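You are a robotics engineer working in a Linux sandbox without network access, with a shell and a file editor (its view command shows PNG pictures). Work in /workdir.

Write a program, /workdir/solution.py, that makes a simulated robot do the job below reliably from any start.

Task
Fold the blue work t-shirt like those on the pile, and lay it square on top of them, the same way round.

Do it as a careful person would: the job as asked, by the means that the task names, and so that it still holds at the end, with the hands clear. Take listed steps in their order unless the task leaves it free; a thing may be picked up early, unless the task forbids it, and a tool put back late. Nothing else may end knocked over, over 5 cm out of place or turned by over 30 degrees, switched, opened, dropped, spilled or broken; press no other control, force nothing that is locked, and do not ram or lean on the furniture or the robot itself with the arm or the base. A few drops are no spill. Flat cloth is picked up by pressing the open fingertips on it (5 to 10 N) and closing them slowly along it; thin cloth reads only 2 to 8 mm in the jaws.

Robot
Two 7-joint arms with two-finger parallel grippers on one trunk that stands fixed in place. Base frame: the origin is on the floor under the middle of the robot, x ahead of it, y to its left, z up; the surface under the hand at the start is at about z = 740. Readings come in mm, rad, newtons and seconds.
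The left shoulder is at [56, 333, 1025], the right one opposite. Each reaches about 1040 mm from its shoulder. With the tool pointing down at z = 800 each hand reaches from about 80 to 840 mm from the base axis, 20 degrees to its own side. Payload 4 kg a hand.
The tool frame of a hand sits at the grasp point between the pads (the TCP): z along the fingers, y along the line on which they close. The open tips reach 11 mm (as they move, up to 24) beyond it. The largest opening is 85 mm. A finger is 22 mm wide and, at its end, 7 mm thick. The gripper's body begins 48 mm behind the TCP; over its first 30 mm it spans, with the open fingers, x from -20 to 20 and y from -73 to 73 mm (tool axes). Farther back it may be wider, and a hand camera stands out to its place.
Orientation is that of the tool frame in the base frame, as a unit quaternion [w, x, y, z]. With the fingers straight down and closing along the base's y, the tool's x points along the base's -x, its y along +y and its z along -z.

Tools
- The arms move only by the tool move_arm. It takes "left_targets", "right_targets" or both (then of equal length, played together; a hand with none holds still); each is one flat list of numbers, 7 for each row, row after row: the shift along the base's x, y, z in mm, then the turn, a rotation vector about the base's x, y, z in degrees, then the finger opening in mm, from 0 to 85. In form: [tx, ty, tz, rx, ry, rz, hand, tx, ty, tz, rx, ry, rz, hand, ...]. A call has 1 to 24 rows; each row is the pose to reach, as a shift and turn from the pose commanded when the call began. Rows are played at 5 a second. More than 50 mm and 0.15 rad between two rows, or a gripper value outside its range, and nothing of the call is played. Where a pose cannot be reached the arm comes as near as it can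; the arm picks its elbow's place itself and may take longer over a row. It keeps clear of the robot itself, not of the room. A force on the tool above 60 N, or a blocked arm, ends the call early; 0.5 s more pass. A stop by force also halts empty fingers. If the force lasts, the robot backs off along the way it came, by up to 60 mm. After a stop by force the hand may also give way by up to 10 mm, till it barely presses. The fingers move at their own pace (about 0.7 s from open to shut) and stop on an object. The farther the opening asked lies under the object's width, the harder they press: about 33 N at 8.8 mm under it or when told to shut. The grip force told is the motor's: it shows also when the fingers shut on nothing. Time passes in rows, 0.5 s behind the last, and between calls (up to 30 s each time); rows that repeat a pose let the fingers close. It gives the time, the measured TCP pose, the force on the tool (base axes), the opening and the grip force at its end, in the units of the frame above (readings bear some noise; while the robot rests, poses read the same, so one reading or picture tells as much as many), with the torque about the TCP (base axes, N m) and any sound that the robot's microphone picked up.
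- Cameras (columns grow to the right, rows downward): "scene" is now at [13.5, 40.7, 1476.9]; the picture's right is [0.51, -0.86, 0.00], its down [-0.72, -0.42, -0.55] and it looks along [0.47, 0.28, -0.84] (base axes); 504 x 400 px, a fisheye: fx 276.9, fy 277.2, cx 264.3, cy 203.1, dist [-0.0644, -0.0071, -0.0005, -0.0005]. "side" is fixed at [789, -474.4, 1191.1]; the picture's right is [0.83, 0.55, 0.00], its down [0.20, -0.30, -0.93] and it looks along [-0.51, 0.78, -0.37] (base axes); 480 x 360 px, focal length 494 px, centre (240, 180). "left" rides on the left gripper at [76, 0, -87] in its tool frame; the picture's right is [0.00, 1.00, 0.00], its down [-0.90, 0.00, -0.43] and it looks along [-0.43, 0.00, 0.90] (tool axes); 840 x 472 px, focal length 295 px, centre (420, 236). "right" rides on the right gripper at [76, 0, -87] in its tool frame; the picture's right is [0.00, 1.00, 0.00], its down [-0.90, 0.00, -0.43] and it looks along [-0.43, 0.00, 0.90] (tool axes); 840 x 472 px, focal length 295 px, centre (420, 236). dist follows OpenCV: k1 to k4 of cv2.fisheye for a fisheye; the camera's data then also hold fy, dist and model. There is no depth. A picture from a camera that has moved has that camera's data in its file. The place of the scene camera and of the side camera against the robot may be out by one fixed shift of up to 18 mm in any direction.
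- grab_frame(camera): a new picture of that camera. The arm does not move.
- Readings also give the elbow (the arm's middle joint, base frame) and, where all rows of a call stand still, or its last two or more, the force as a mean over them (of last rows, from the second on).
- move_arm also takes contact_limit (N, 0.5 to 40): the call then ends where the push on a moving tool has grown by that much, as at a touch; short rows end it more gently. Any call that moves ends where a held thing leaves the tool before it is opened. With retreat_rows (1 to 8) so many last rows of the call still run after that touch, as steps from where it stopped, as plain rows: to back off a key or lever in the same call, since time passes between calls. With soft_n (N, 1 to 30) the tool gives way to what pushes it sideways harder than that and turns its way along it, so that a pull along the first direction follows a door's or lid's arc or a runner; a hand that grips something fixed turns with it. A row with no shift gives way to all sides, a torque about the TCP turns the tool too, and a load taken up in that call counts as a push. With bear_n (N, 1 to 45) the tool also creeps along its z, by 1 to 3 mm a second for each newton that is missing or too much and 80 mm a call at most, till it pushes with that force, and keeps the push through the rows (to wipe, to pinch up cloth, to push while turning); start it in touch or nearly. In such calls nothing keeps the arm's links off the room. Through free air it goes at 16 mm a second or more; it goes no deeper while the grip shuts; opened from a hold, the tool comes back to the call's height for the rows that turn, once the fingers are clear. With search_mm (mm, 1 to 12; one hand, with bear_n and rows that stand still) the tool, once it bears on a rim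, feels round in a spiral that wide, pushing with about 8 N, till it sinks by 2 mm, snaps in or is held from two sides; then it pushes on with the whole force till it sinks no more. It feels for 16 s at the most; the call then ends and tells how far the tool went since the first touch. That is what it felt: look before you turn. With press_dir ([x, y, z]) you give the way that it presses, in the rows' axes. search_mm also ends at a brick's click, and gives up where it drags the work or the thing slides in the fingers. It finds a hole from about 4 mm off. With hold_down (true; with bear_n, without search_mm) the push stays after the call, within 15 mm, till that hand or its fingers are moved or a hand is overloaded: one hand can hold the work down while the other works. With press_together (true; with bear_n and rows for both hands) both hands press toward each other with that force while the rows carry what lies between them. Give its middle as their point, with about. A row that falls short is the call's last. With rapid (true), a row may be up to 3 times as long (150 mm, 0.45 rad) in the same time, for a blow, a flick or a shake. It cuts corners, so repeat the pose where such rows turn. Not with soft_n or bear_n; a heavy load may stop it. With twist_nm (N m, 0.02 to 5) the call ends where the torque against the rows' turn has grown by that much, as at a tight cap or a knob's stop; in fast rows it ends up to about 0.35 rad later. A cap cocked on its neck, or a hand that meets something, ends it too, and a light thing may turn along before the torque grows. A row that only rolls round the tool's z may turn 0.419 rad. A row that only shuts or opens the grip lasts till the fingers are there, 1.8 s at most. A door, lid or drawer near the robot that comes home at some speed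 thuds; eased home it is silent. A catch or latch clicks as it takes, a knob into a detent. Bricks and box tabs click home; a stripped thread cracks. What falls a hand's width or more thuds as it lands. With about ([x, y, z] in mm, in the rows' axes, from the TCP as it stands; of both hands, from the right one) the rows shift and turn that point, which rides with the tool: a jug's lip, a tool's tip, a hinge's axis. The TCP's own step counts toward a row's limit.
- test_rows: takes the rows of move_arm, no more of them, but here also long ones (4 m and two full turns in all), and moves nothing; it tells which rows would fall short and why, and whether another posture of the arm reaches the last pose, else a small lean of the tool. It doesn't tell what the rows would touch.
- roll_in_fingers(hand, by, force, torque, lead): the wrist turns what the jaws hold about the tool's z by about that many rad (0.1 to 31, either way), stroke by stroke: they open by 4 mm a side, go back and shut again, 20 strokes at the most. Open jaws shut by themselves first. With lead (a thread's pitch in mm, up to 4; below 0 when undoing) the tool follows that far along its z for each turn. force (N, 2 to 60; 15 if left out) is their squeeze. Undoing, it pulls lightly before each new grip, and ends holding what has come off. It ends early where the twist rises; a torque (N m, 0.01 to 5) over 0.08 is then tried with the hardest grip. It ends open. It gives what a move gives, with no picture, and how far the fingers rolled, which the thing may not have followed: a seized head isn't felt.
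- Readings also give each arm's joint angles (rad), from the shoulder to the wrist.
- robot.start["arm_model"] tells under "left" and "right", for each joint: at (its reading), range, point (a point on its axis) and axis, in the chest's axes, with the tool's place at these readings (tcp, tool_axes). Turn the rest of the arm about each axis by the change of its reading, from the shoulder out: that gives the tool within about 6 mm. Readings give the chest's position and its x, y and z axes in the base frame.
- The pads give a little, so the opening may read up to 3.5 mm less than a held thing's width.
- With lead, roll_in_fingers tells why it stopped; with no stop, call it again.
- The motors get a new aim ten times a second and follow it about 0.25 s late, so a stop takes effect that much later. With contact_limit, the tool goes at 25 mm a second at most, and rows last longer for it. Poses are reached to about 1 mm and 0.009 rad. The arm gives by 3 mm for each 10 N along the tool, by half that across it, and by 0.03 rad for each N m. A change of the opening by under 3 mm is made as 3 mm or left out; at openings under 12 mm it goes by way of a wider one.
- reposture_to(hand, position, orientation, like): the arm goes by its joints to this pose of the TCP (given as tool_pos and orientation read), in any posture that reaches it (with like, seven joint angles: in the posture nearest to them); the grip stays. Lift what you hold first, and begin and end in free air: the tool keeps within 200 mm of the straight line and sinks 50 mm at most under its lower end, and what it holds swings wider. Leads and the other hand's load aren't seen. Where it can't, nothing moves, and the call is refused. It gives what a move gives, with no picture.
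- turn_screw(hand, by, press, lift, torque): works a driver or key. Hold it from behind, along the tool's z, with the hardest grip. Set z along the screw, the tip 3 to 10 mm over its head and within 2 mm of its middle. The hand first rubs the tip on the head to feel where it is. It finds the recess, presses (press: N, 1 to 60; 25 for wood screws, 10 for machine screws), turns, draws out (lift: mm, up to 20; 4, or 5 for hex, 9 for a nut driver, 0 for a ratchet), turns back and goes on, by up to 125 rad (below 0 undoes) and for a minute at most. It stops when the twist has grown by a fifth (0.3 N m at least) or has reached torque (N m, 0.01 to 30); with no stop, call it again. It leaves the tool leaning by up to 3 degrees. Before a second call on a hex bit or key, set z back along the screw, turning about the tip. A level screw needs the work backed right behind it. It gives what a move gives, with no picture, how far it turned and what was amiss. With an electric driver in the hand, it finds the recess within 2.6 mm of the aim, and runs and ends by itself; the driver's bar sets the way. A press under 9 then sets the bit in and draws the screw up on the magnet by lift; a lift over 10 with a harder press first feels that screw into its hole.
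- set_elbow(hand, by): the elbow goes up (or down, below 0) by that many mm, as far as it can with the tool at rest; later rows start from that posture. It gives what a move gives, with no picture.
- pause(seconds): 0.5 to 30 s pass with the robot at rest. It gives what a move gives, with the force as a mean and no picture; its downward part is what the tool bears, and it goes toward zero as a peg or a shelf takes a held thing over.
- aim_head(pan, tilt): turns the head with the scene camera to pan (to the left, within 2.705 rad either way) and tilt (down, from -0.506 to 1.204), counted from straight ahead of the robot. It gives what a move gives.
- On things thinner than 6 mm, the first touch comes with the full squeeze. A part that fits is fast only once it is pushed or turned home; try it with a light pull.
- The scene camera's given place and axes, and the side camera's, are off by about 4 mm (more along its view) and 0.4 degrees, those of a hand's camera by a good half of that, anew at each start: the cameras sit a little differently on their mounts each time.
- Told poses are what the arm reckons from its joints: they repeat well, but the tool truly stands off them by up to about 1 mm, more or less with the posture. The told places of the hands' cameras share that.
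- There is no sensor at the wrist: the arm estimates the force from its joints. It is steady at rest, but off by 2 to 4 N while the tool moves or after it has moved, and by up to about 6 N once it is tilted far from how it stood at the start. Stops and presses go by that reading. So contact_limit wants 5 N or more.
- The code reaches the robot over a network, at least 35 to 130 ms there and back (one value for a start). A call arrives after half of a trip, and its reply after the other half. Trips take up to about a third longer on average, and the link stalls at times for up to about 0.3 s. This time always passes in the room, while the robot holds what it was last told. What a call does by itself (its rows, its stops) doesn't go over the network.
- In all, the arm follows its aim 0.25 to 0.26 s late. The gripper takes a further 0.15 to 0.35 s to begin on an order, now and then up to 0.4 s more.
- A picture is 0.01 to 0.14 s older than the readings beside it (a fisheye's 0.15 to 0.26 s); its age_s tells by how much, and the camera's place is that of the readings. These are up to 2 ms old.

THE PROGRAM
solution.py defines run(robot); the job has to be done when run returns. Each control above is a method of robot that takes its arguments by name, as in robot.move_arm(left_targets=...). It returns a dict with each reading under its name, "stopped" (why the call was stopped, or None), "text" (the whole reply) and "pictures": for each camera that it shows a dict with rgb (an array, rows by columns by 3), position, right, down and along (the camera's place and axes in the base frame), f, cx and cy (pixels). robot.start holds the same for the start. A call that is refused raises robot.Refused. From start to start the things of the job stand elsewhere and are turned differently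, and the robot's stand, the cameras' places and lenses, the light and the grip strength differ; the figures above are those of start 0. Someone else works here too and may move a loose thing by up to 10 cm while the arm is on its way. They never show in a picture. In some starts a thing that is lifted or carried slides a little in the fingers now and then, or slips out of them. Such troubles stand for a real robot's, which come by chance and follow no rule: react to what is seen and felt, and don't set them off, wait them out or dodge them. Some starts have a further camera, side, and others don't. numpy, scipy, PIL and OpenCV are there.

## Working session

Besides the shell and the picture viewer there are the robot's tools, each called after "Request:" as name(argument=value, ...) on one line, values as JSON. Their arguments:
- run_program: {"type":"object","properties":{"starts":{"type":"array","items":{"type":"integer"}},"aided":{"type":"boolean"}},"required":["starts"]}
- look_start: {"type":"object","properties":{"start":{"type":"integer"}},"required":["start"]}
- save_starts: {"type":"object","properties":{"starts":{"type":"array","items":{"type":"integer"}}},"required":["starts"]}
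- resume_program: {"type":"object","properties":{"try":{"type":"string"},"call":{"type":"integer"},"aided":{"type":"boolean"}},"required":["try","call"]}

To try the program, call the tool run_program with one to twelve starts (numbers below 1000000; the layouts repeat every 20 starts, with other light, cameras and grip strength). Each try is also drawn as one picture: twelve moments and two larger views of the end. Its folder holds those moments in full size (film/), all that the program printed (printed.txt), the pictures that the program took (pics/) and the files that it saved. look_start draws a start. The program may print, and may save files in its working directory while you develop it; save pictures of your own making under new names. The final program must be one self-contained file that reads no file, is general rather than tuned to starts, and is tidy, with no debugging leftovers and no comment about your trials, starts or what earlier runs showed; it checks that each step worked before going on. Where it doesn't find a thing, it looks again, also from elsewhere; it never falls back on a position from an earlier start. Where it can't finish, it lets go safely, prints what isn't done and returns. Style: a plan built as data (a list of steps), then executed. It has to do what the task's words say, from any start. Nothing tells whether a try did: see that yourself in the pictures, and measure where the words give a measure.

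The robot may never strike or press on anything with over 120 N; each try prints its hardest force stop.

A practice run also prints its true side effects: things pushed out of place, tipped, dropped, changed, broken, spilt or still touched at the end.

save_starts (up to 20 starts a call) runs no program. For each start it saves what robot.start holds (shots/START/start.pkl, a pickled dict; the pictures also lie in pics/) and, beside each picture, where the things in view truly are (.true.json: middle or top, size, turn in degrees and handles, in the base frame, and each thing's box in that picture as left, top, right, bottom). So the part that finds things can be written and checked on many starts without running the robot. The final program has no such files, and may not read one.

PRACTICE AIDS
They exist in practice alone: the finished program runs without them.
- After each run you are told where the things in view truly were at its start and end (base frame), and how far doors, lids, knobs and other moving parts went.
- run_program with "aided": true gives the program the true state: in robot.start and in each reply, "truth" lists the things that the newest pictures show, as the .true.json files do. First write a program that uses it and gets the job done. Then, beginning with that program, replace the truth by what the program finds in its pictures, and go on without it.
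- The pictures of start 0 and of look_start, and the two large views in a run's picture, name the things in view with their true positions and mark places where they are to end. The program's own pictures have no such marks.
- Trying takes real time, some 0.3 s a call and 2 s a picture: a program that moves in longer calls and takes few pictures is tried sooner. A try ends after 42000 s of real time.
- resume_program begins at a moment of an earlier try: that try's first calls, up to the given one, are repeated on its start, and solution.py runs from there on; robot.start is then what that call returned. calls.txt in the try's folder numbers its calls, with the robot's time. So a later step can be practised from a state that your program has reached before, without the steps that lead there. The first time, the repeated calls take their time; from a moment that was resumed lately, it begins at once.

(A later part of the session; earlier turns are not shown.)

Request:
run_program(starts=[122,135,123,126,127,130])

```text
start 122: the program ran to its end; ended at 307 s after 145 calls; force stops 0; side effects: none; picture: runs/031_start122/film.png
truly, at the start (base frame, mm): blue work t-shirt middle [539.0, -83.0, 777.0], its own corners (two of the hem, then the upper outer ends) [[453.0, -147.0, 742.0], [525.0, -53.0, 742.0], [421.0, 4.0, 741.0], [506.0, -150.0, 741.0]], the middle of its top edge [617.0, 43.0, 742.0], 14% lying open; brush pot middle [586.0, 345.0, 765.0], turned -90.0 degrees; pot brush middle [684.0, 355.0, 802.0], turned -90.0 degrees; red towel middle [432.0, 447.0, 767.0], its own corners [[403.0, 468.0, 745.0], [359.0, 345.0, 745.0], [509.0, 403.0, 768.0], [527.0, 565.0, 741.0]], 25% lying open; steel tray middle [397.0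, 437.0, 752.0], turned -90.0 degrees; folded blue t-shirt middle [431.0, -502.0, 769.0], turned -89.0 degrees; pot strainer middle [570.0, 441.0, 760.0], turned -90.0 degrees
truly, at the end (base frame, mm): blue work t-shirt middle [408.0, -498.0, 794.0], its own corners (two of the hem, then the upper outer ends) [[513.0, -415.0, 788.0], [535.0, -590.0, 796.0], [454.0, -572.0, 800.0], [490.0, -443.0, 795.0]], the middle of its top edge [602.0, -490.0, 781.0], 28% lying open; red towel middle [432.0, 447.0, 767.0], its own corners [[403.0, 468.0, 745.0], [359.0, 345.0, 745.0], [509.0, 403.0, 768.0], [527.0, 565.0, 741.0]], 25% lying open; pot funnel middle [570.0, 523.0, 762.0], turned -90.0 degrees; steel tray middle [397.0, 437.0, 752.0], turned -90.0 degrees; pot strainer middle [570.0, 441.0, 760.0], turned -90.0 degrees
step: find the pile, the shirt and the free table
step: open the shirt by its sleeves
step: lay it out face down
step: fold in the sleeves
step: bring the hem on to the table
step: fold in the lower sides
step: draw the side seams straight
step: tuck in what sticks out
step: fold it in half
step: turn it round on the table
step: bring the pile within reach
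step: lay the shirt on the pile
step: check how it lies
step: put the pile back in its place
done

start 135: the program ran to its end; ended at 413 s after 187 calls; force stops 1, the hardest at 60 N; side effects: none; picture: runs/031_start135/film.png
truly, at the start (base frame, mm): blue work t-shirt middle [612.0, -512.0, 777.0], its own corners (two of the hem, then the upper outer ends) [[508.0, -539.0, 742.0], [610.0, -478.0, 742.0], [536.0, -387.0, 741.0], [556.0, -561.0, 741.0]], the middle of its top edge [732.0, -425.0, 742.0], 14% lying open; red towel middle [533.0, 47.0, 767.0], its own corners [[503.0, 68.0, 745.0], [459.0, -55.0, 745.0], [609.0, 3.0, 768.0], [627.0, 165.0, 741.0]], 25% lying open; steel tray middle [497.0, 37.0, 752.0], turned -90.0 degrees; pot strainer middle [670.0, 41.0, 760.0], turned -90.0 degrees; brush pot middle [686.0, -55.0, 765.0], turned -90.0 degrees; pot funnel middle [670.0, 123.0, 762.0], turned -90.0 degrees; pot brush middle [784.0, -45.0, 802.0], turned -90.0 degrees; dust lid middle [758.0, 37.0, 750.0], turned -90.0 degrees; brush block middle [784.0, -45.0, 753.0], turned -90.0 degrees; folded blue t-shirt middle [531.0, -902.0, 769.0], turned -89.0 degrees; folded blue t-shirt middle [548.0, -897.0, 749.0], turned -91.0 degrees
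truly, at the end (base frame, mm): blue work t-shirt middle [504.0, -896.0, 795.0], its own corners (two of the hem, then the upper outer ends) [[652.0, -786.0, 787.0], [674.0, -977.0, 790.0], [554.0, -987.0, 793.0], [548.0, -812.0, 803.0]], the middle of its top edge [678.0, -903.0, 781.0], 28% lying open
step: find the pile, the shirt and the free table
step: open the shirt by its sleeves
step: lay it out face down
step: fold in the sleeves
step: bring the hem on to the table
step: fold in the lower sides
step: draw the side seams straight
step: tuck in what sticks out
step: fold it in half
trouble: an arm did not get through (stopped in row 1 (left hand): the force on the tool passed its limit at 60 N (the readings are from after the stop); the commanded pose is now the measured one)
step: fold it in half
step: turn it round on the table
step: bring the pile within reach
step: lay the shirt on the pile
step: check how it lies
step: put the pile back in its place
done

start 123: the program ran to its end; ended at 338 s after 162 calls; force stops 0; side effects: none; picture: runs/031_start123/film.png
truly, at the start (base frame, mm): blue work t-shirt middle [559.0, -32.0, 777.0], its own corners (two of the hem, then the upper outer ends) [[462.0, -76.0, 742.0], [552.0, 1.0, 742.0], [463.0, 78.0, 741.0], [512.0, -90.0, 741.0]], the middle of its top edge [662.0, 74.0, 742.0], 14% lying open; folded blue t-shirt middle [481.0, -452.0, 769.0], turned -89.0 degrees; folded blue t-shirt middle [498.0, -447.0, 749.0], turned -91.0 degrees
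truly, at the end (base frame, mm): blue work t-shirt middle [456.0, -456.0, 795.0], its own corners (two of the hem, then the upper outer ends) [[555.0, -367.0, 784.0], [564.0, -562.0, 786.0], [536.0, -555.0, 800.0], [540.0, -409.0, 794.0]], the middle of its top edge [654.0, -450.0, 781.0], 30% lying open; red towel middle [482.0, 497.0, 767.0], its own corners [[453.0, 518.0, 745.0], [409.0, 395.0, 745.0], [559.0, 453.0, 768.0], [577.0, 615.0, 741.0]], 25% lying open; steel tray middle [447.0, 487.0, 752.0], turned -90.0 degrees; pot funnel middle [620.0, 573.0, 762.0], turned -90.0 degrees; pot strainer middle [620.0, 491.0, 760.0], turned -90.0 degrees
step: find the pile, the shirt and the free table
step: open the shirt by its sleeves
step: lay it out face down
step: fold in the sleeves
step: bring the hem on to the table
step: fold in the lower sides
step: draw the side seams straight
step: tuck in what sticks out
step: fold it in half
step: turn it round on the table
step: bring the pile within reach
step: lay the shirt on the pile
step: check how it lies
step: put the pile back in its place
done

start 126: the program ran to its end; ended at 286 s after 127 calls; force stops 0; side effects: none; picture: runs/031_start126/film.png
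truly, at the start (base frame, mm): blue work t-shirt middle [579.0, -406.0, 777.0], its own corners (two of the hem, then the upper outer ends) [[477.0, -437.0, 742.0], [576.0, -372.0, 742.0], [498.0, -284.0, 741.0], [525.0, -458.0, 741.0]], the middle of its top edge [695.0, -314.0, 742.0], 14% lying open; red towel middle [432.0, 147.0, 767.0], its own corners [[403.0, 168.0, 745.0], [359.0, 45.0, 745.0], [509.0, 103.0, 768.0], [527.0, 265.0, 741.0]], 25% lying open; steel tray middle [397.0, 137.0, 752.0], turned -90.0 degrees; brush pot middle [586.0, 45.0, 765.0], turned -90.0 degrees; pot strainer middle [570.0, 141.0, 760.0], turned -90.0 degrees; pot brush middle [684.0, 55.0, 802.0], turned -90.0 degrees; pot funnel middle [570.0, 223.0, 762.0], turned -90.0 degrees; brush block middle [684.0, 55.0, 753.0], turned -90.0 degrees; dust lid middle [658.0, 137.0, 750.0], turned -90.0 degrees
truly, at the end (base frame, mm): blue work t-shirt middle [635.0, -420.0, 750.0], its own corners (two of the hem, then the upper outer ends) [[282.0, -437.0, 764.0], [321.0, -288.0, 762.0], [831.0, -368.0, 752.0], [790.0, -498.0, 760.0]], the middle of its top edge [932.0, -450.0, 742.0], 45% lying open; pot brush middle [684.0, 55.0, 802.0], turned -90.0 degrees; brush pot middle [586.0, 45.0, 765.0], turned -90.0 degrees; brush block middle [684.0, 55.0, 753.0], turned -90.0 degrees
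step: find the pile, the shirt and the free table
step: open the shirt by its sleeves
step: lay it out face down
step: fold in the sleeves
step: bring the hem on to the table
step: fold in the lower sides
step: draw the side seams straight
step: tuck in what sticks out
trouble: an arm did not get through (97 mm short)
step: tuck in what sticks out
trouble: an arm did not get through (101 mm short)
step: tuck in what sticks out
trouble: an arm did not get through (101 mm short)
not done: tuck in what sticks out; fold it in half; turn it round on the table; bring the pile within reach; lay the shirt on the pile; check how it lies; put the pile back in its place

start 127: the program ran to its end; ended at 411 s after 184 calls; force stops 0; side effects: none; picture: runs/031_start127/film.png
truly, at the start (base frame, mm): blue work t-shirt middle [539.0, -268.0, 777.0], its own corners (two of the hem, then the upper outer ends) [[459.0, -338.0, 742.0], [523.0, -239.0, 742.0], [416.0, -190.0, 741.0], [512.0, -337.0, 741.0]], the middle of its top edge [608.0, -137.0, 742.0], 14% lying open; folded blue t-shirt middle [431.0, -702.0, 769.0], turned -89.0 degrees; folded blue t-shirt middle [448.0, -697.0, 749.0], turned -91.0 degrees; red towel middle [433.0, 247.0, 767.0], its own corners [[403.0, 268.0, 745.0], [359.0, 145.0, 745.0], [509.0, 203.0, 768.0], [527.0, 364.0, 741.0]], 25% lying open; brush pot middle [586.0, 145.0, 765.0], turned -90.0 degrees; steel tray middle [397.0, 237.0, 752.0], turned -90.0 degrees; pot brush middle [684.0, 155.0, 802.0], turned -90.0 degrees; pot strainer middle [570.0, 241.0, 760.0], turned -90.0 degrees
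truly, at the end (base frame, mm): blue work t-shirt middle [402.0, -690.0, 794.0], its own corners (two of the hem, then the upper outer ends) [[524.0, -609.0, 789.0], [549.0, -763.0, 784.0], [475.0, -778.0, 801.0], [483.0, -631.0, 798.0]], the middle of its top edge [588.0, -673.0, 781.0], 28% lying open
step: find the pile, the shirt and the free table
step: open the shirt by its sleeves
step: lay it out face down
step: fold in the sleeves
step: bring the hem on to the table
step: fold in the lower sides
step: draw the side seams straight
step: tuck in what sticks out
step: fold it in half
step: turn it round on the table
step: bring the pile within reach
step: lay the shirt on the pile
step: check how it lies
step: put the pile back in its place
done

start 130: the program ran to its end; ended at 376 s after 179 calls; force stops 0; side effects: none; picture: runs/031_start130/film.png
truly, at the start (base frame, mm): blue work t-shirt middle [555.0, -187.0, 777.0], its own corners (two of the hem, then the upper outer ends) [[448.0, -188.0, 742.0], [561.0, -154.0, 742.0], [511.0, -47.0, 741.0], [489.0, -222.0, 741.0]], the middle of its top edge [692.0, -131.0, 742.0], 14% lying open; folded blue t-shirt middle [481.0, -652.0, 769.0], turned -89.0 degrees; folded blue t-shirt middle [498.0, -647.0, 749.0], turned -91.0 degrees; steel tray middle [447.0, 287.0, 752.0], turned -90.0 degrees; red towel middle [482.0, 297.0, 767.0], its own corners [[453.0, 318.0, 745.0], [409.0, 195.0, 745.0], [559.0, 253.0, 768.0], [577.0, 415.0, 741.0]], 25% lying open; brush pot middle [636.0, 195.0, 765.0], turned -90.0 degrees
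truly, at the end (base frame, mm): blue work t-shirt middle [456.0, -645.0, 795.0], its own corners (two of the hem, then the upper outer ends) [[557.0, -548.0, 781.0], [619.0, -741.0, 786.0], [533.0, -764.0, 796.0], [509.0, -512.0, 780.0]], the middle of its top edge [641.0, -621.0, 781.0], 30% lying open
step: find the pile, the shirt and the free table
step: open the shirt by its sleeves
step: lay it out face down
step: fold in the sleeves
step: bring the hem on to the table
step: fold in the lower sides
step: draw the side seams straight
step: tuck in what sticks out
step: fold it in half
step: turn it round on the table
step: bring the pile within reach
step: lay the shirt on the pile
step: check how it lies
step: put the pile back in its place
done
```

```bash
cd /workdir && cat dev/ends.py dev/looks.py && python3 dev/ends.py 031 390 122 135 123 127 130; ls runs/031_start126/pics | tr '\n' ' '
```

```text
# usage: ends.py RUN width start...  : the end on the pile (T frame) with the outline of the pile as first seen (green) and its true box (yellow)
exec(open('/workdir/dev/looks.py').read().split("if __name__")[0])
run,w=sys.argv[1],int(sys.argv[2]); ims=[];lab=[]
def pile_mask(P,z,c):
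    v=TopView(P,z); m=[m for m in blobs(v.cloth,30000) if m[cell_of(c)]]
    return v,(m[0] if m else None)
for a in sys.argv[3:]:
    r,k=(a.split('_') if '_' in a else (run,a)); k=int(k); dx,dy=OFF[k%20]; L=looks(r,k); T=Frame((481+dx,-352+dy),1)
    v0,m0=pile_mask(L[1][1],769,T.origin); name,P=L[-1]; v,m=pile_mask(P,790,T.origin)
    c=Canvas(v.rgb,220+dx,740+dx,-572+dy,-132+dy,0.66,0.7); c.mask(m0)
    c.line(T.at(np.array([-186,-186,186,186]),np.array([-143,143,143,-143])),(0,255,255),True)
    ims.append(c.im); lab.append(f'{a}:{name}')
    for tag,mm in (('pile',m0),('end',m)):
        if mm is None: continue
        s=Shape(mm); b=s.box(T); u,vv=T.local(s.points).T; U,V=b.frame.local(s.points).T
        print(a,tag,f'box {b.length:.0f}x{b.width:.0f} at',np.round(T.local(b.frame.origin)),f'turn {b.frame.angle-1:.1f} | extent u {u.min():.0f} {u.max():.0f} v {vv.min():.0f} {vv.max():.0f} | own {np.ptp(U):.0f}x{np.ptp(V):.0f} fill {len(u)*4/np.ptp(U)/np.ptp(V):.2f}')
mont(ims,'/workdir/v/m.png',min(len(ims),3),w,lab)
# usage: looks.py RUN cols width start[:from[:to]]...   mosaics of each look, in the T frame
exec(open('/workdir/dev/vt.py').read())
def looks(run,k):
    fs=[f for f in sorted(glob.glob(f'/workdir/runs/{run}_start{k}/pics/*_right.json')) if '/000_' not in f]
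    fs=[f for f in fs if json.load(open(f))['position'][2]>1290]
    return [(fs[i].split('/')[-1][:3],[geo.load(f[:-5]+'.png') for f in fs[i:i+2]]) for i in range(0,len(fs)-1,2)]
if __name__=='__main__':
    run,n,w=sys.argv[1],int(sys.argv[2]),int(sys.argv[3]); ims=[];lab=[]
    for a in sys.argv[4:]:
        a=[int(x) for x in a.split(':')]; k=a[0]; dx,dy=OFF[k%20]
        for name,P in looks(run,k)[(a[1] if len(a)>1 else 4):(a[2] if len(a)>2 else None)]:
            pile=P[0]['position'][1]-dy<-100 and OFF[k%20][1]>-560 and abs(P[0]['position'][1]-70)>5
            y=P[0]['position'][1]-dy if pile else 85
            v=TopView(P,795 if pile else 745); c=Canvas(v.rgb,220+dx,1010+dx,y-400+dy,y+400+dy,1.0,0.7)
            ims.append(geo.grid(c.im[:,:,::-1],220,1010,y-400,y+400,1.0)); lab.append(f'{k}:{name}')
        while len(ims)%n and os.environ.get('PAD'): ims.append(ims[-1]*0); lab.append('')
    mont(ims,'/workdir/v/m.png',n,w,lab)
122 pile box 362x277 at [-0.  4.] turn 0.2 | extent u -185 178 v -135 145 | own 364x280 fill 0.93
122 end box 384x280 at [ 1. 10.] turn 2.5 | extent u -222 191 v -138 244 | own 408x387 fill 0.65
135 pile box 358x284 at [-4. -0.] turn -1.1 | extent u -184 172 v -144 145 | own 356x284 fill 0.95
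135 end box 350x295 at [-10.   3.] turn -3.6 | extent u -188 160 v -162 158 | own 353x308 fill 0.90
123 pile box 358x276 at [-3.  1.] turn -0.2 | extent u -183 174 v -139 143 | own 357x281 fill 0.94
123 end box 380x290 at [-2. -4.] turn 1.1 | extent u -193 188 v -151 141 | own 379x296 fill 0.92
127 pile box 361x276 at [-1.  5.] turn 0.2 | extent u -181 178 v -134 145 | own 360x279 fill 0.94
127 end box 368x276 at [-12.  17.] turn 3.4 | extent u -203 176 v -123 159 | own 372x286 fill 0.91
130 pile box 356x273 at [-4.  1.] turn 0.0 | extent u -182 172 v -137 141 | own 354x277 fill 0.94
130 end box 364x295 at [-4. -1.] turn 2.7 | extent u -198 178 v -153 156 | own 370x306 fill 0.88
000_left.json 000_left.png 000_right.json 000_right.png 000_scene.json 000_scene.png 000_side.json 000_side.png 006_right.json 006_right.png 008_right.json 008_right.png 015_right.json 015_right.png 017_right.json 017_right.png 020_right.json 020_right.png 022_right.json 022_right.png 029_right.json 029_right.png 031_right.json 031_right.png 034_left.json 034_left.png 035_right.json 035_right.png 050_right.json 050_right.png 052_right.json 052_right.png 055_left.json 055_left.png 056_right.json 056_right.png 071_right.json 071_right.png 073_right.json 073_right.png 077_left.json 077_left.png 078_right.json 078_right.png 093_right.json 093_right.png 095_right.json 095_right.png 097_right.json 097_right.png 104_right.json 104_right.png 106_right.json 106_right.png 109_left.json 109_left.png 110_right.json 110_right.png 124_right.json 124_right.png 126_right.json 126_right.png 130_left.json 130_left.png 136_right.json 136_right.png 138_right.json 138_right.png 141_left.json 141_left.png 147_right.json 147_right.png 149_right.json 149_right.png 153_left.json 153_left.png 
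```

View /workdir/v/m.png

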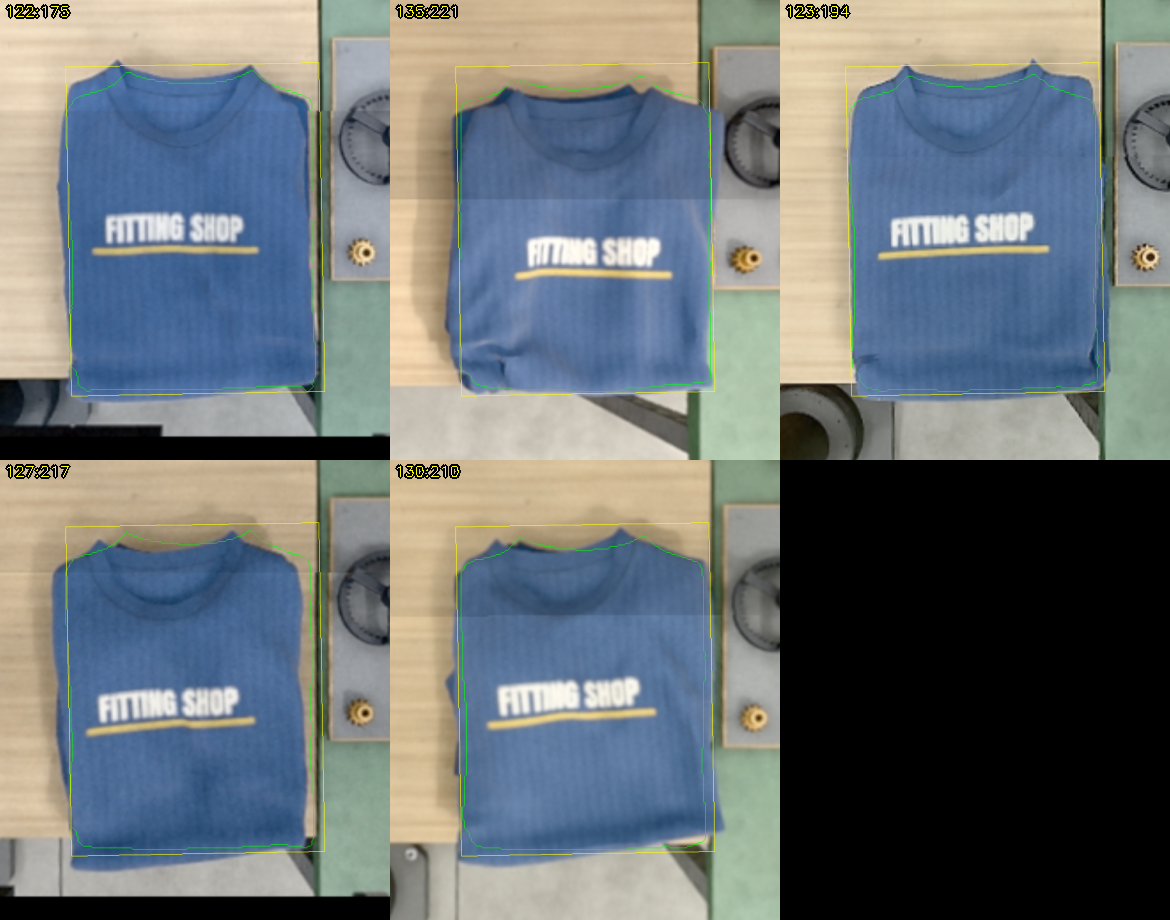

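```bash
cd /workdir && PAD=1 python3 dev/looks.py 031 4 390 126:3 135:3 && cp v/m.png v/m1.png && PAD=1 python3 dev/looks.py 031 5 320 130:4:14 123:4:14 && cp v/m.png v/m2.png
```

```text
(no output)
```

View /workdir/v/m1.png

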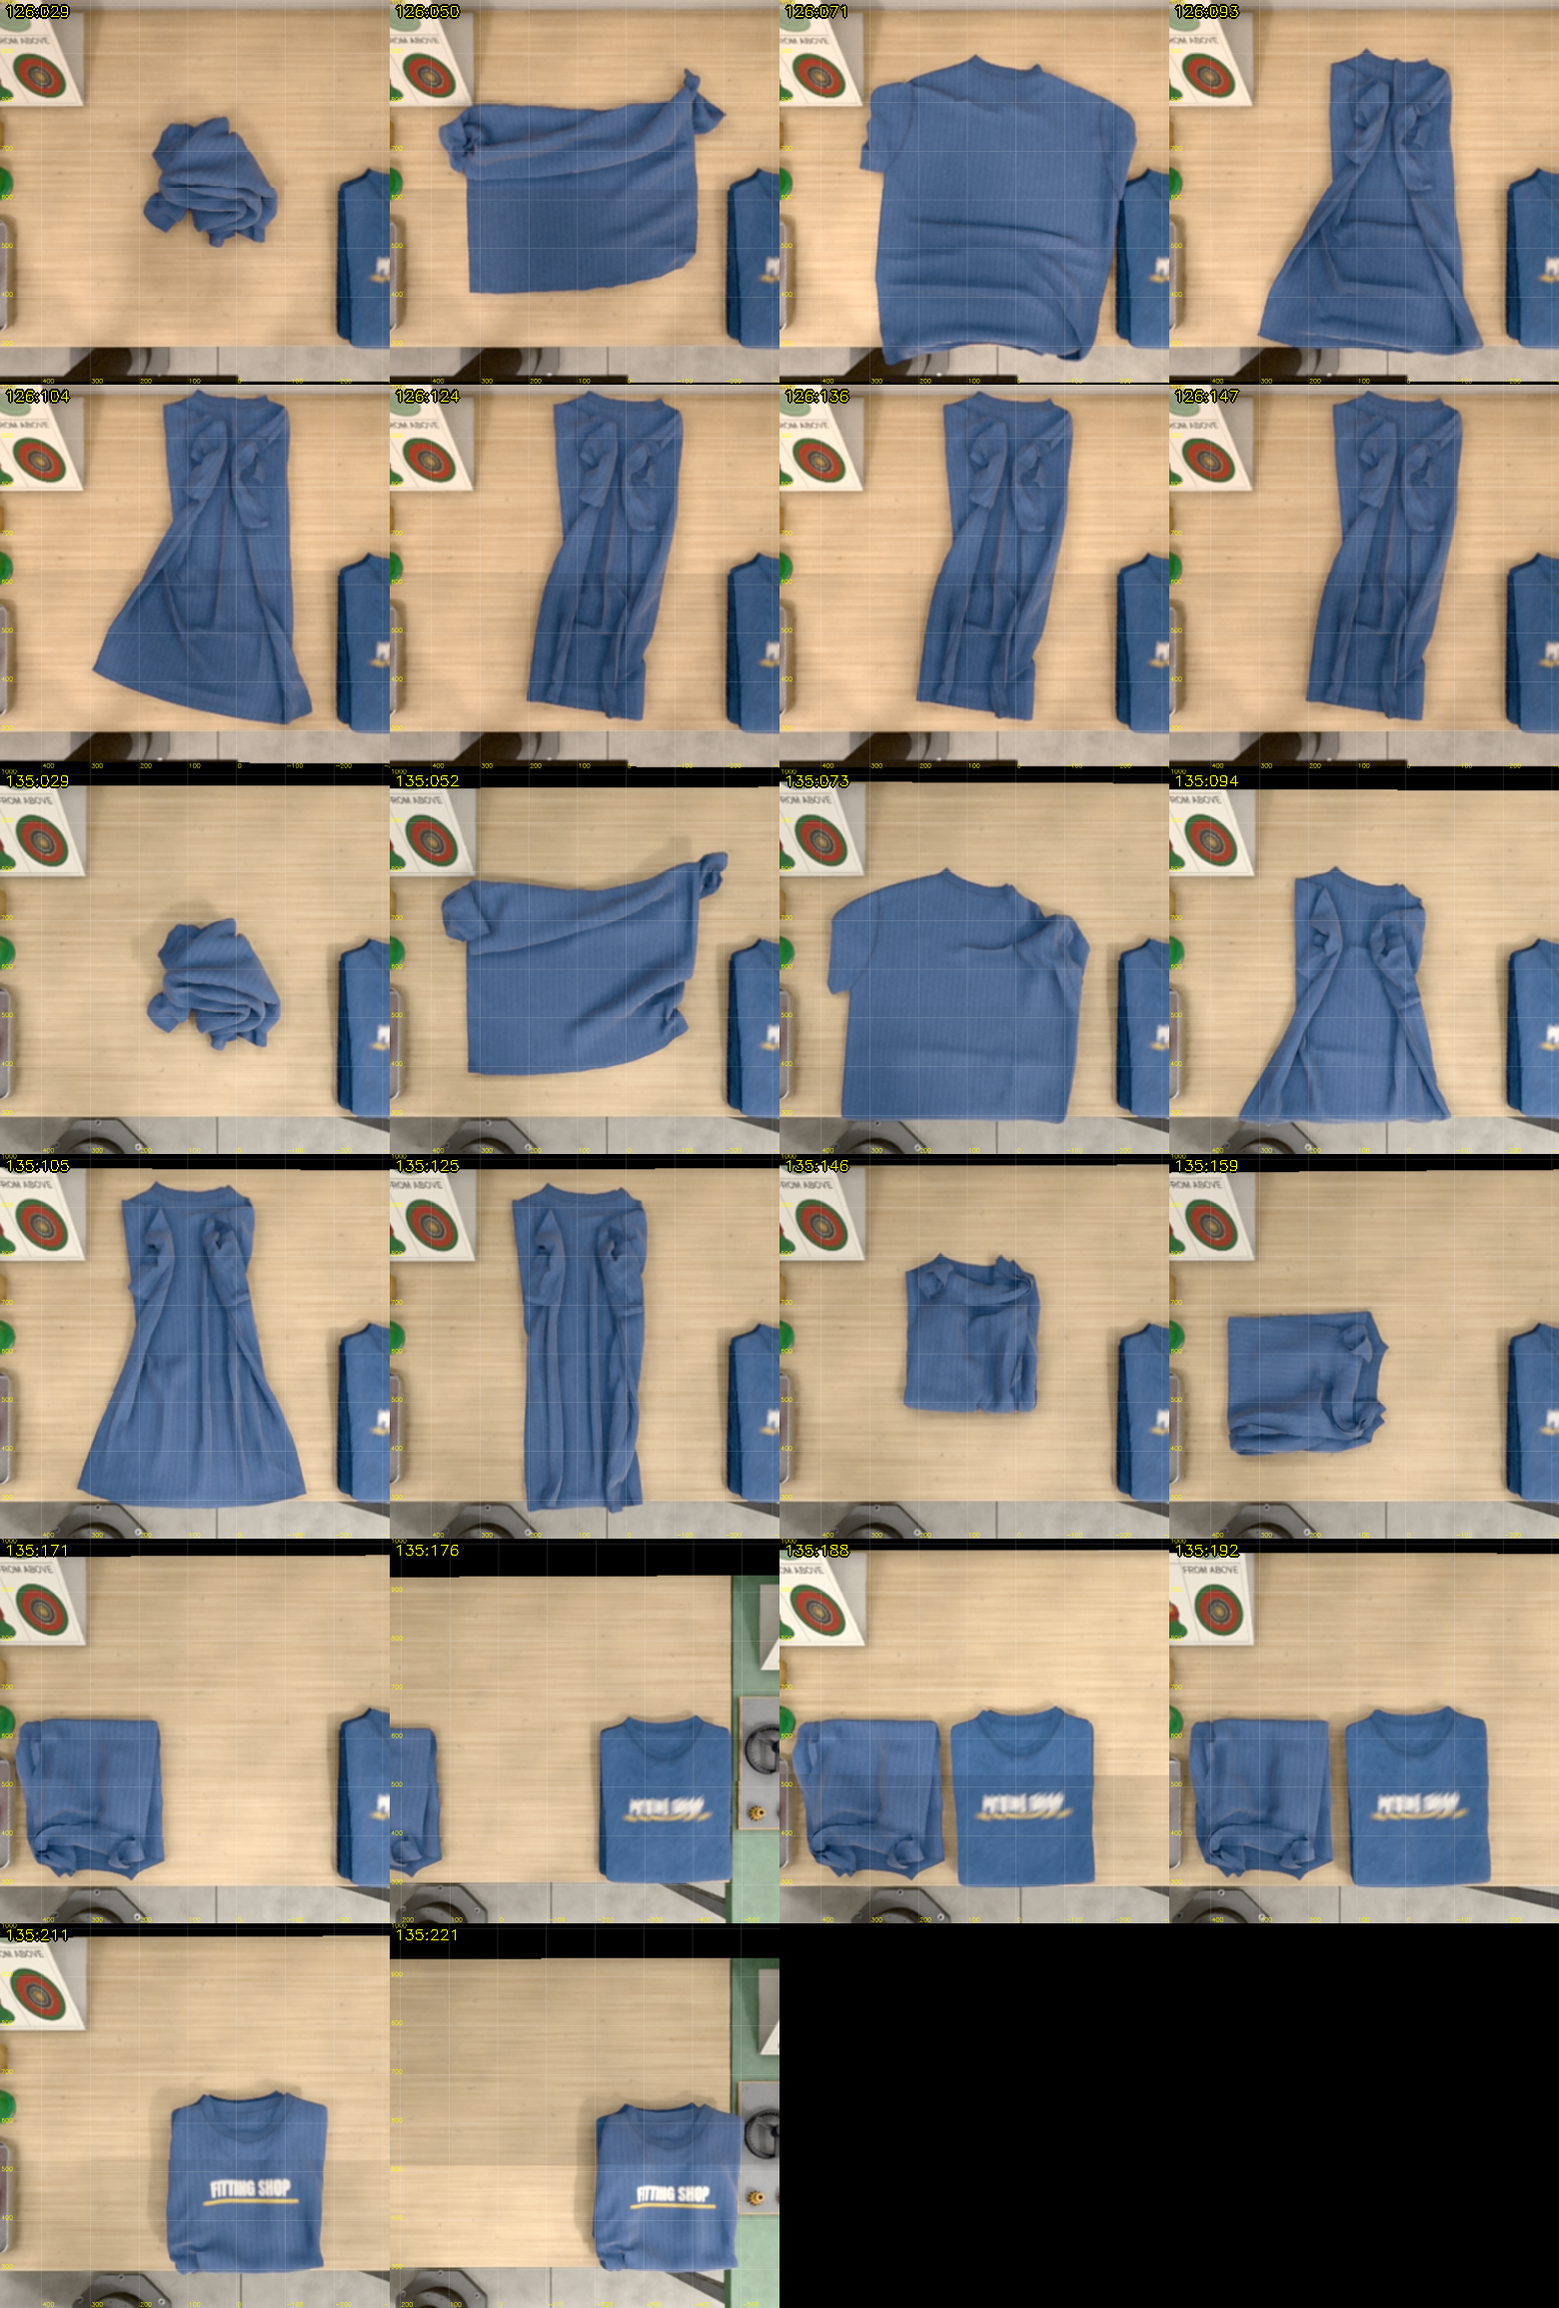

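View /workdir/v/m2.png

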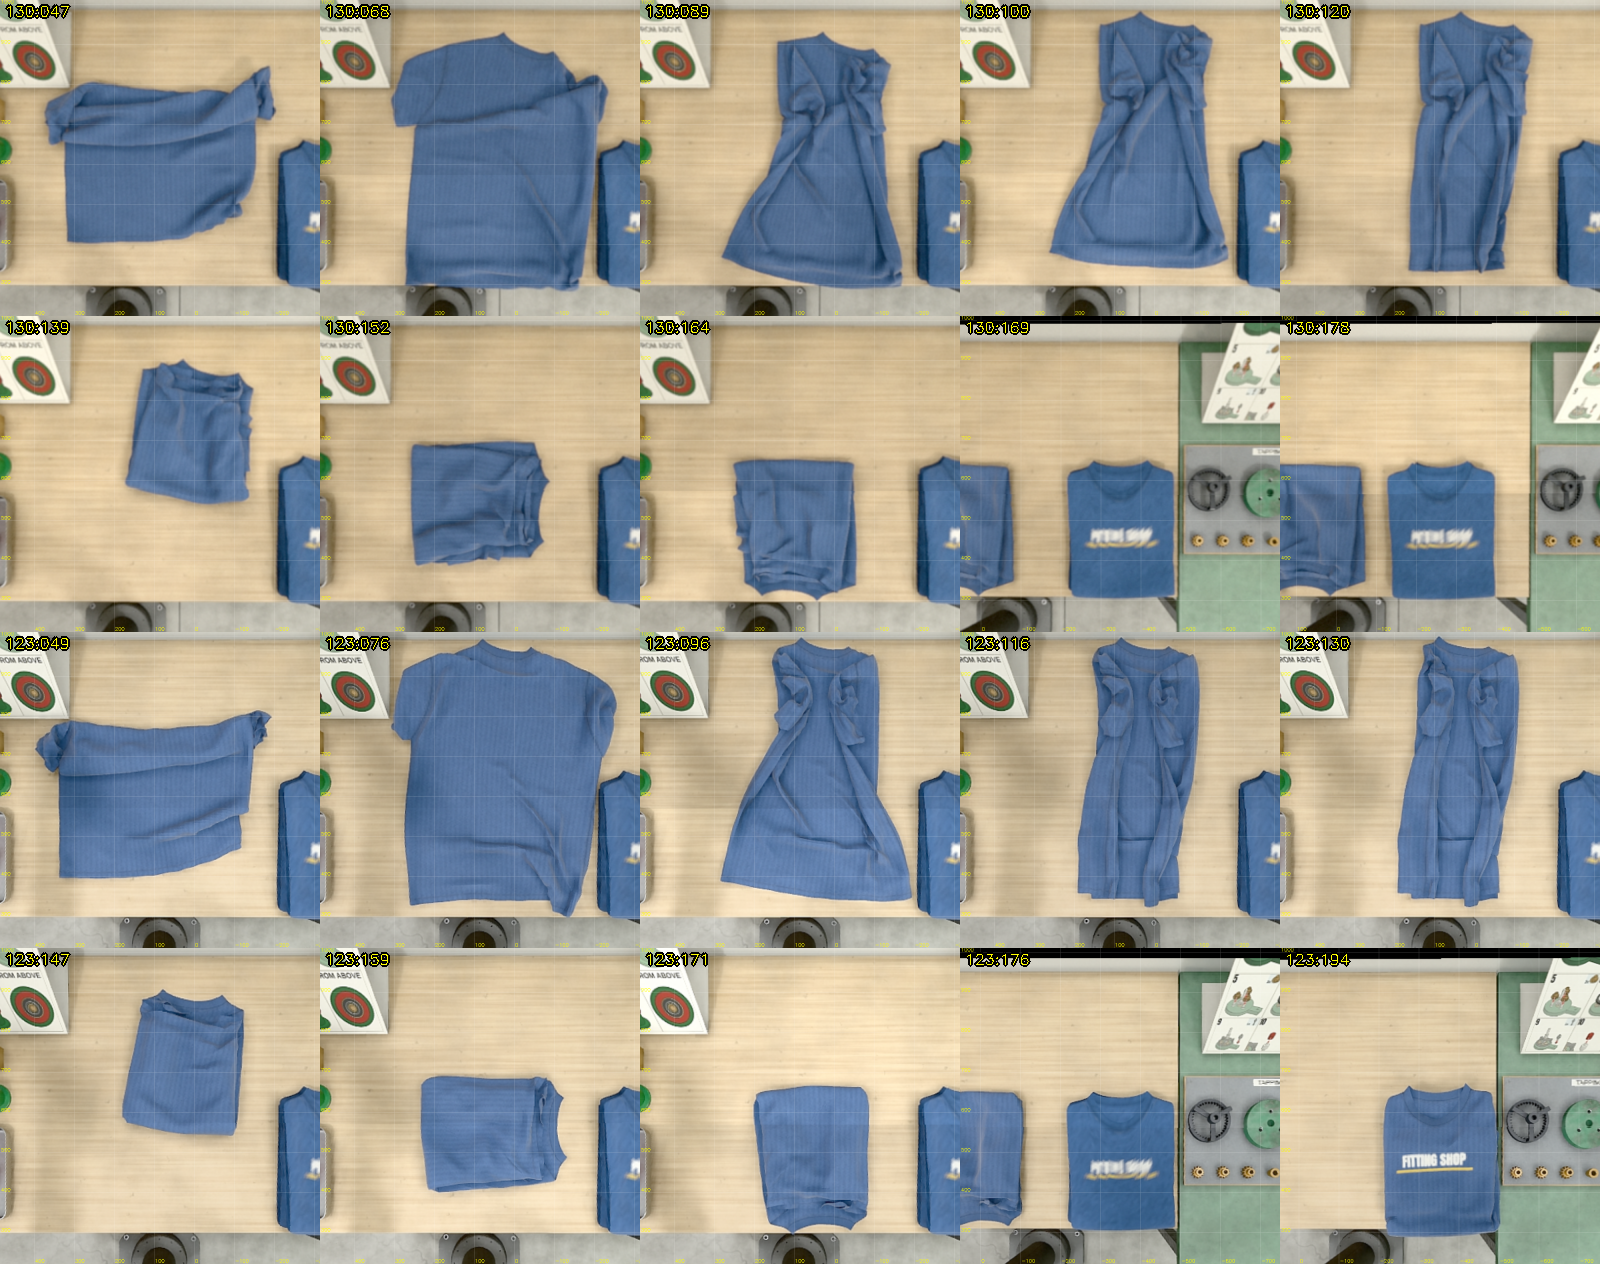

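```bash
cd /workdir && sed -n 100,128p runs/031_start135/calls.txt | tr '\n' ';'; echo; ls runs/031_start135/pics | grep json | tr '\n' ' '; echo; grep -n "fold_in_half\|fold_over\|release" runs/028_start115/log.txt | tail -12 | cut -c1-260; cat dev/vt.py | head -40; cat dev/wid.py
```

```text
100 228.2 s move_arm;101 228.3 s grab_frame;102 234.7 s move_arm;103 236.9 s move_arm;104 237.0 s grab_frame;105 237.2 s grab_frame;106 238.6 s move_arm;107 240.5 s move_arm;108 245.1 s move_arm;109 247.0 s move_arm;110 252.6 s move_arm;111 253.7 s move_arm;112 254.6 s move_arm;113 255.8 s move_arm;114 258.4 s move_arm;115 264.5 s move_arm;116 266.6 s move_arm;117 266.7 s grab_frame;118 267.9 s move_arm;119 267.9 s grab_frame;120 273.5 s move_arm;121 275.3 s move_arm;122 275.4 s grab_frame;123 275.6 s grab_frame;124 277.0 s move_arm;125 278.2 s move_arm;126 283.1 s move_arm;127 284.4 s move_arm;128 290.2 s move_arm;
000_left.json 000_right.json 000_scene.json 000_side.json 006_right.json 008_right.json 015_right.json 017_right.json 019_right.json 022_right.json 029_right.json 031_right.json 035_left.json 036_right.json 052_right.json 054_right.json 057_left.json 058_right.json 073_right.json 075_right.json 078_left.json 079_right.json 094_right.json 096_right.json 098_right.json 105_right.json 107_right.json 110_left.json 111_right.json 125_right.json 127_right.json 131_left.json 132_right.json 146_right.json 148_right.json 151_left.json 152_right.json 159_right.json 161_right.json 163_left.json 164_right.json 171_right.json 174_right.json 176_right.json 178_right.json 188_right.json 190_right.json 192_right.json 195_right.json 198_left.json 199_right.json 211_right.json 213_right.json 221_right.json 223_right.json 
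83:94 [fold_over.release] real 3873 t 201.3  | l [395, -356, 755] lean 12 F [0.1, 0.8, 1.1] w 34.0 g 0.0
84:95 [fold_over.release] real 3986 t 204.1  | l [475, -208, 875] lean 1 F [0.3, 0.0, 0.7] w 34.4 g 0.0
85:96 [fold_in.fold_over] real 4070 t 206.3  | r [372, -438, 758] lean 0 F [-0.3, -0.4, 1.3] w 3.3 g 32.7
86:97 [fold_over.release] real 4131 t 207.8  | r [372, -438, 758] lean 0 F [-0.5, 0.1, 0.6] w 34.4 g 0.0
87:98 [fold_over.release] real 4169 t 210.5  | r [451, -587, 878] lean 0 F [-0.2, -2.2, -1.1] w 34.4 g 0.1
98:109 [fold_in_half.take_edges] real 4676 t 236.5  | l [381, -307, 745] lean 5 F [0.1, -2.1, 6.9] w 5.2 g 21.7 | r [379, -481, 747] lean 6 F [-0.6, 0.9, 6.0] w 8.1 g 11.7
99:110 [fold_in_half.take_edges] real 4732 t 237.7  | r [378, -479, 752] lean 6 F [0.0, -1.0, -2.4] w 7.8 g 9.7
100:111 [fold_in_half.carry] real 4805 t 239.2  | l [251, -309, 751] lean 13 F [1.3, -1.7, -0.3] w 4.8 g 20.6 | r [252, -478, 752] lean 9 F [0.4, -0.7, -2.1] w 7.0 g 9.9
101:112 [fold_in_half.fold_over] real 5087 t 245.6  | l [807, -320, 786] lean 64 F [-1.3, 0.7, -1.0] w 4.4 g 20.4 | r [808, -489, 786] lean 12 F [0.3, -0.2, -1.1] w 7.8 g 9.2
102:113 [fold_in_half.fold_over] real 5152 t 246.8  | l [823, -322, 771] lean 75 F [-3.2, -0.8, 3.1] w 4.4 g 20.4 | r [824, -489, 769] lean 15 F [-1.7, -3.1, 0.7] w 7.8 g 10.0
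103:114 [fold_over.release] real 5206 t 247.9  | l [825, -321, 775] lean 76 F [-1.6, -1.2, 4.7] w 34.0 g 0.2 | r [824, -489, 768] lean 15 F [-0.2, -1.5, -0.6] w 33.7 g 0.0
104:115 [fold_over.release] real 5263 t 249.3  | l [844, -321, 888] lean 77 F [-2.5, -0.9, 1.0] w 34.4 g 0.1 | r [846, -489, 888] lean 22 F [1.1, -1.2, -1.5] w 33.7 g 0.1
import sys,glob,json; sys.path.insert(0,'/workdir/dev')
import geo; from mont import mont
import os
src=''.join(open('/workdir/src/'+f).read() for f in ('a_base.py','b_vision.py','c_steps.py') if os.path.exists('/workdir/src/'+f))
exec(compile(src,'src','exec'))
OFF = {0:(0,0),1:(0,-400),2:(-50,-150),3:(0,-100),4:(-100,-100),5:(-100,-100),6:(-50,-450),7:(-50,-350),8:(0,0),9:(-100,-100),10:(0,-300),11:(0,0),12:(0,-100),13:(0,0),14:(-100,-100),15:(50,-550),16:(-100,-100),17:(0,0),18:(-100,-400),19:(-100,-450)}
def pics(run,k): return [geo.load(f) for f in sorted(glob.glob(f'/workdir/runs/{run}_start{k}/pics/*_right.png')) if '/000_' not in f]
class Canvas:
    def __init__(s,rgb,x0,x1,y0,y1,res=1.0,gamma=0.8):
        xs=np.arange(x1,x0,-res);ys=np.arange(y1,y0,-res);X,Y=np.meshgrid(xs,ys,indexing='ij')
        o=cv2.remap(np.float32(rgb),np.float32((Y-GRID[0,0,1])/CELL),np.float32((X-GRID[0,0,0])/CELL),cv2.INTER_LINEAR)
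        s.im=np.ascontiguousarray(np.clip(255*(np.maximum(o,0)/255)**gamma,0,255).astype(np.uint8)[:,:,::-1]);s.a=(x1,y1,res)
    def p(s,q): return (int(round((s.a[1]-q[1])/s.a[2])),int(round((s.a[0]-q[0])/s.a[2])))
    def dot(s,q,c=(0,0,255),r=4): cv2.circle(s.im,s.p(q),r,c,-1)
    def line(s,pts,c=(0,255,255),closed=False): cv2.polylines(s.im,[np.int32([s.p(q) for q in pts])],closed,c,1)
    def mask(s,m,c=(0,255,0)):
        for k in cv2.findContours(np.uint8(m),cv2.RETR_LIST,cv2.CHAIN_APPROX_NONE)[0]: s.line(GRID[k[:,0,1],k[:,0,0]],c,True)
# usage: wid.py RUN_start:strip_index:end_index ... : half widths of strip, pack and end along the length
exec(open('/workdir/dev/looks.py').read().split("if __name__")[0])
ims=[];lab=[]
for a in sys.argv[1:]:
    a=a.split(':'); r,k=a[0].split('_'); k=int(k); dx,dy=OFF[k%20]; L=dict(looks(r,k)); print(a[0])
    us=np.arange(-60,-661,-40.)
    for i,n in enumerate(a[1:]):
        end=i==len(a)-2; v=TopView(L[n],790 if end else 745)
        m=[m for m in blobs(v.cloth,50000)]
        m=min(m,key=lambda m:abs(GRID[m][:,1].mean()-dy-(-352 if end else 50))); sh=Shape(m)
        if end or sh.area<130000: b=sh.box(Frame(sh.centre,0)); f=b.frame.moved(b.length/2); ln=b.length
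        else: f,ln=sh.spine()
        u=us[us>-ln+10]; l,rr=(sh.reach(f.at(u),s*f.v) for s in (1,-1))
        print(f'  {n} len {ln:.0f} W',' '.join(f'{x:3.0f}' for x in l+rr),'| l',' '.join(f'{x:3.0f}' for x in l))
        c=Canvas(v.rgb,sh.centre[0]-(230 if ln<450 else 350),sh.centre[0]+(230 if ln<450 else 350),sh.centre[1]-200,sh.centre[1]+200,0.8,0.65)
        if end: ims.append(c.im); lab.append(a[0]+':'+n)
mont(ims,'/workdir/v/m.png',5,390,lab)
```

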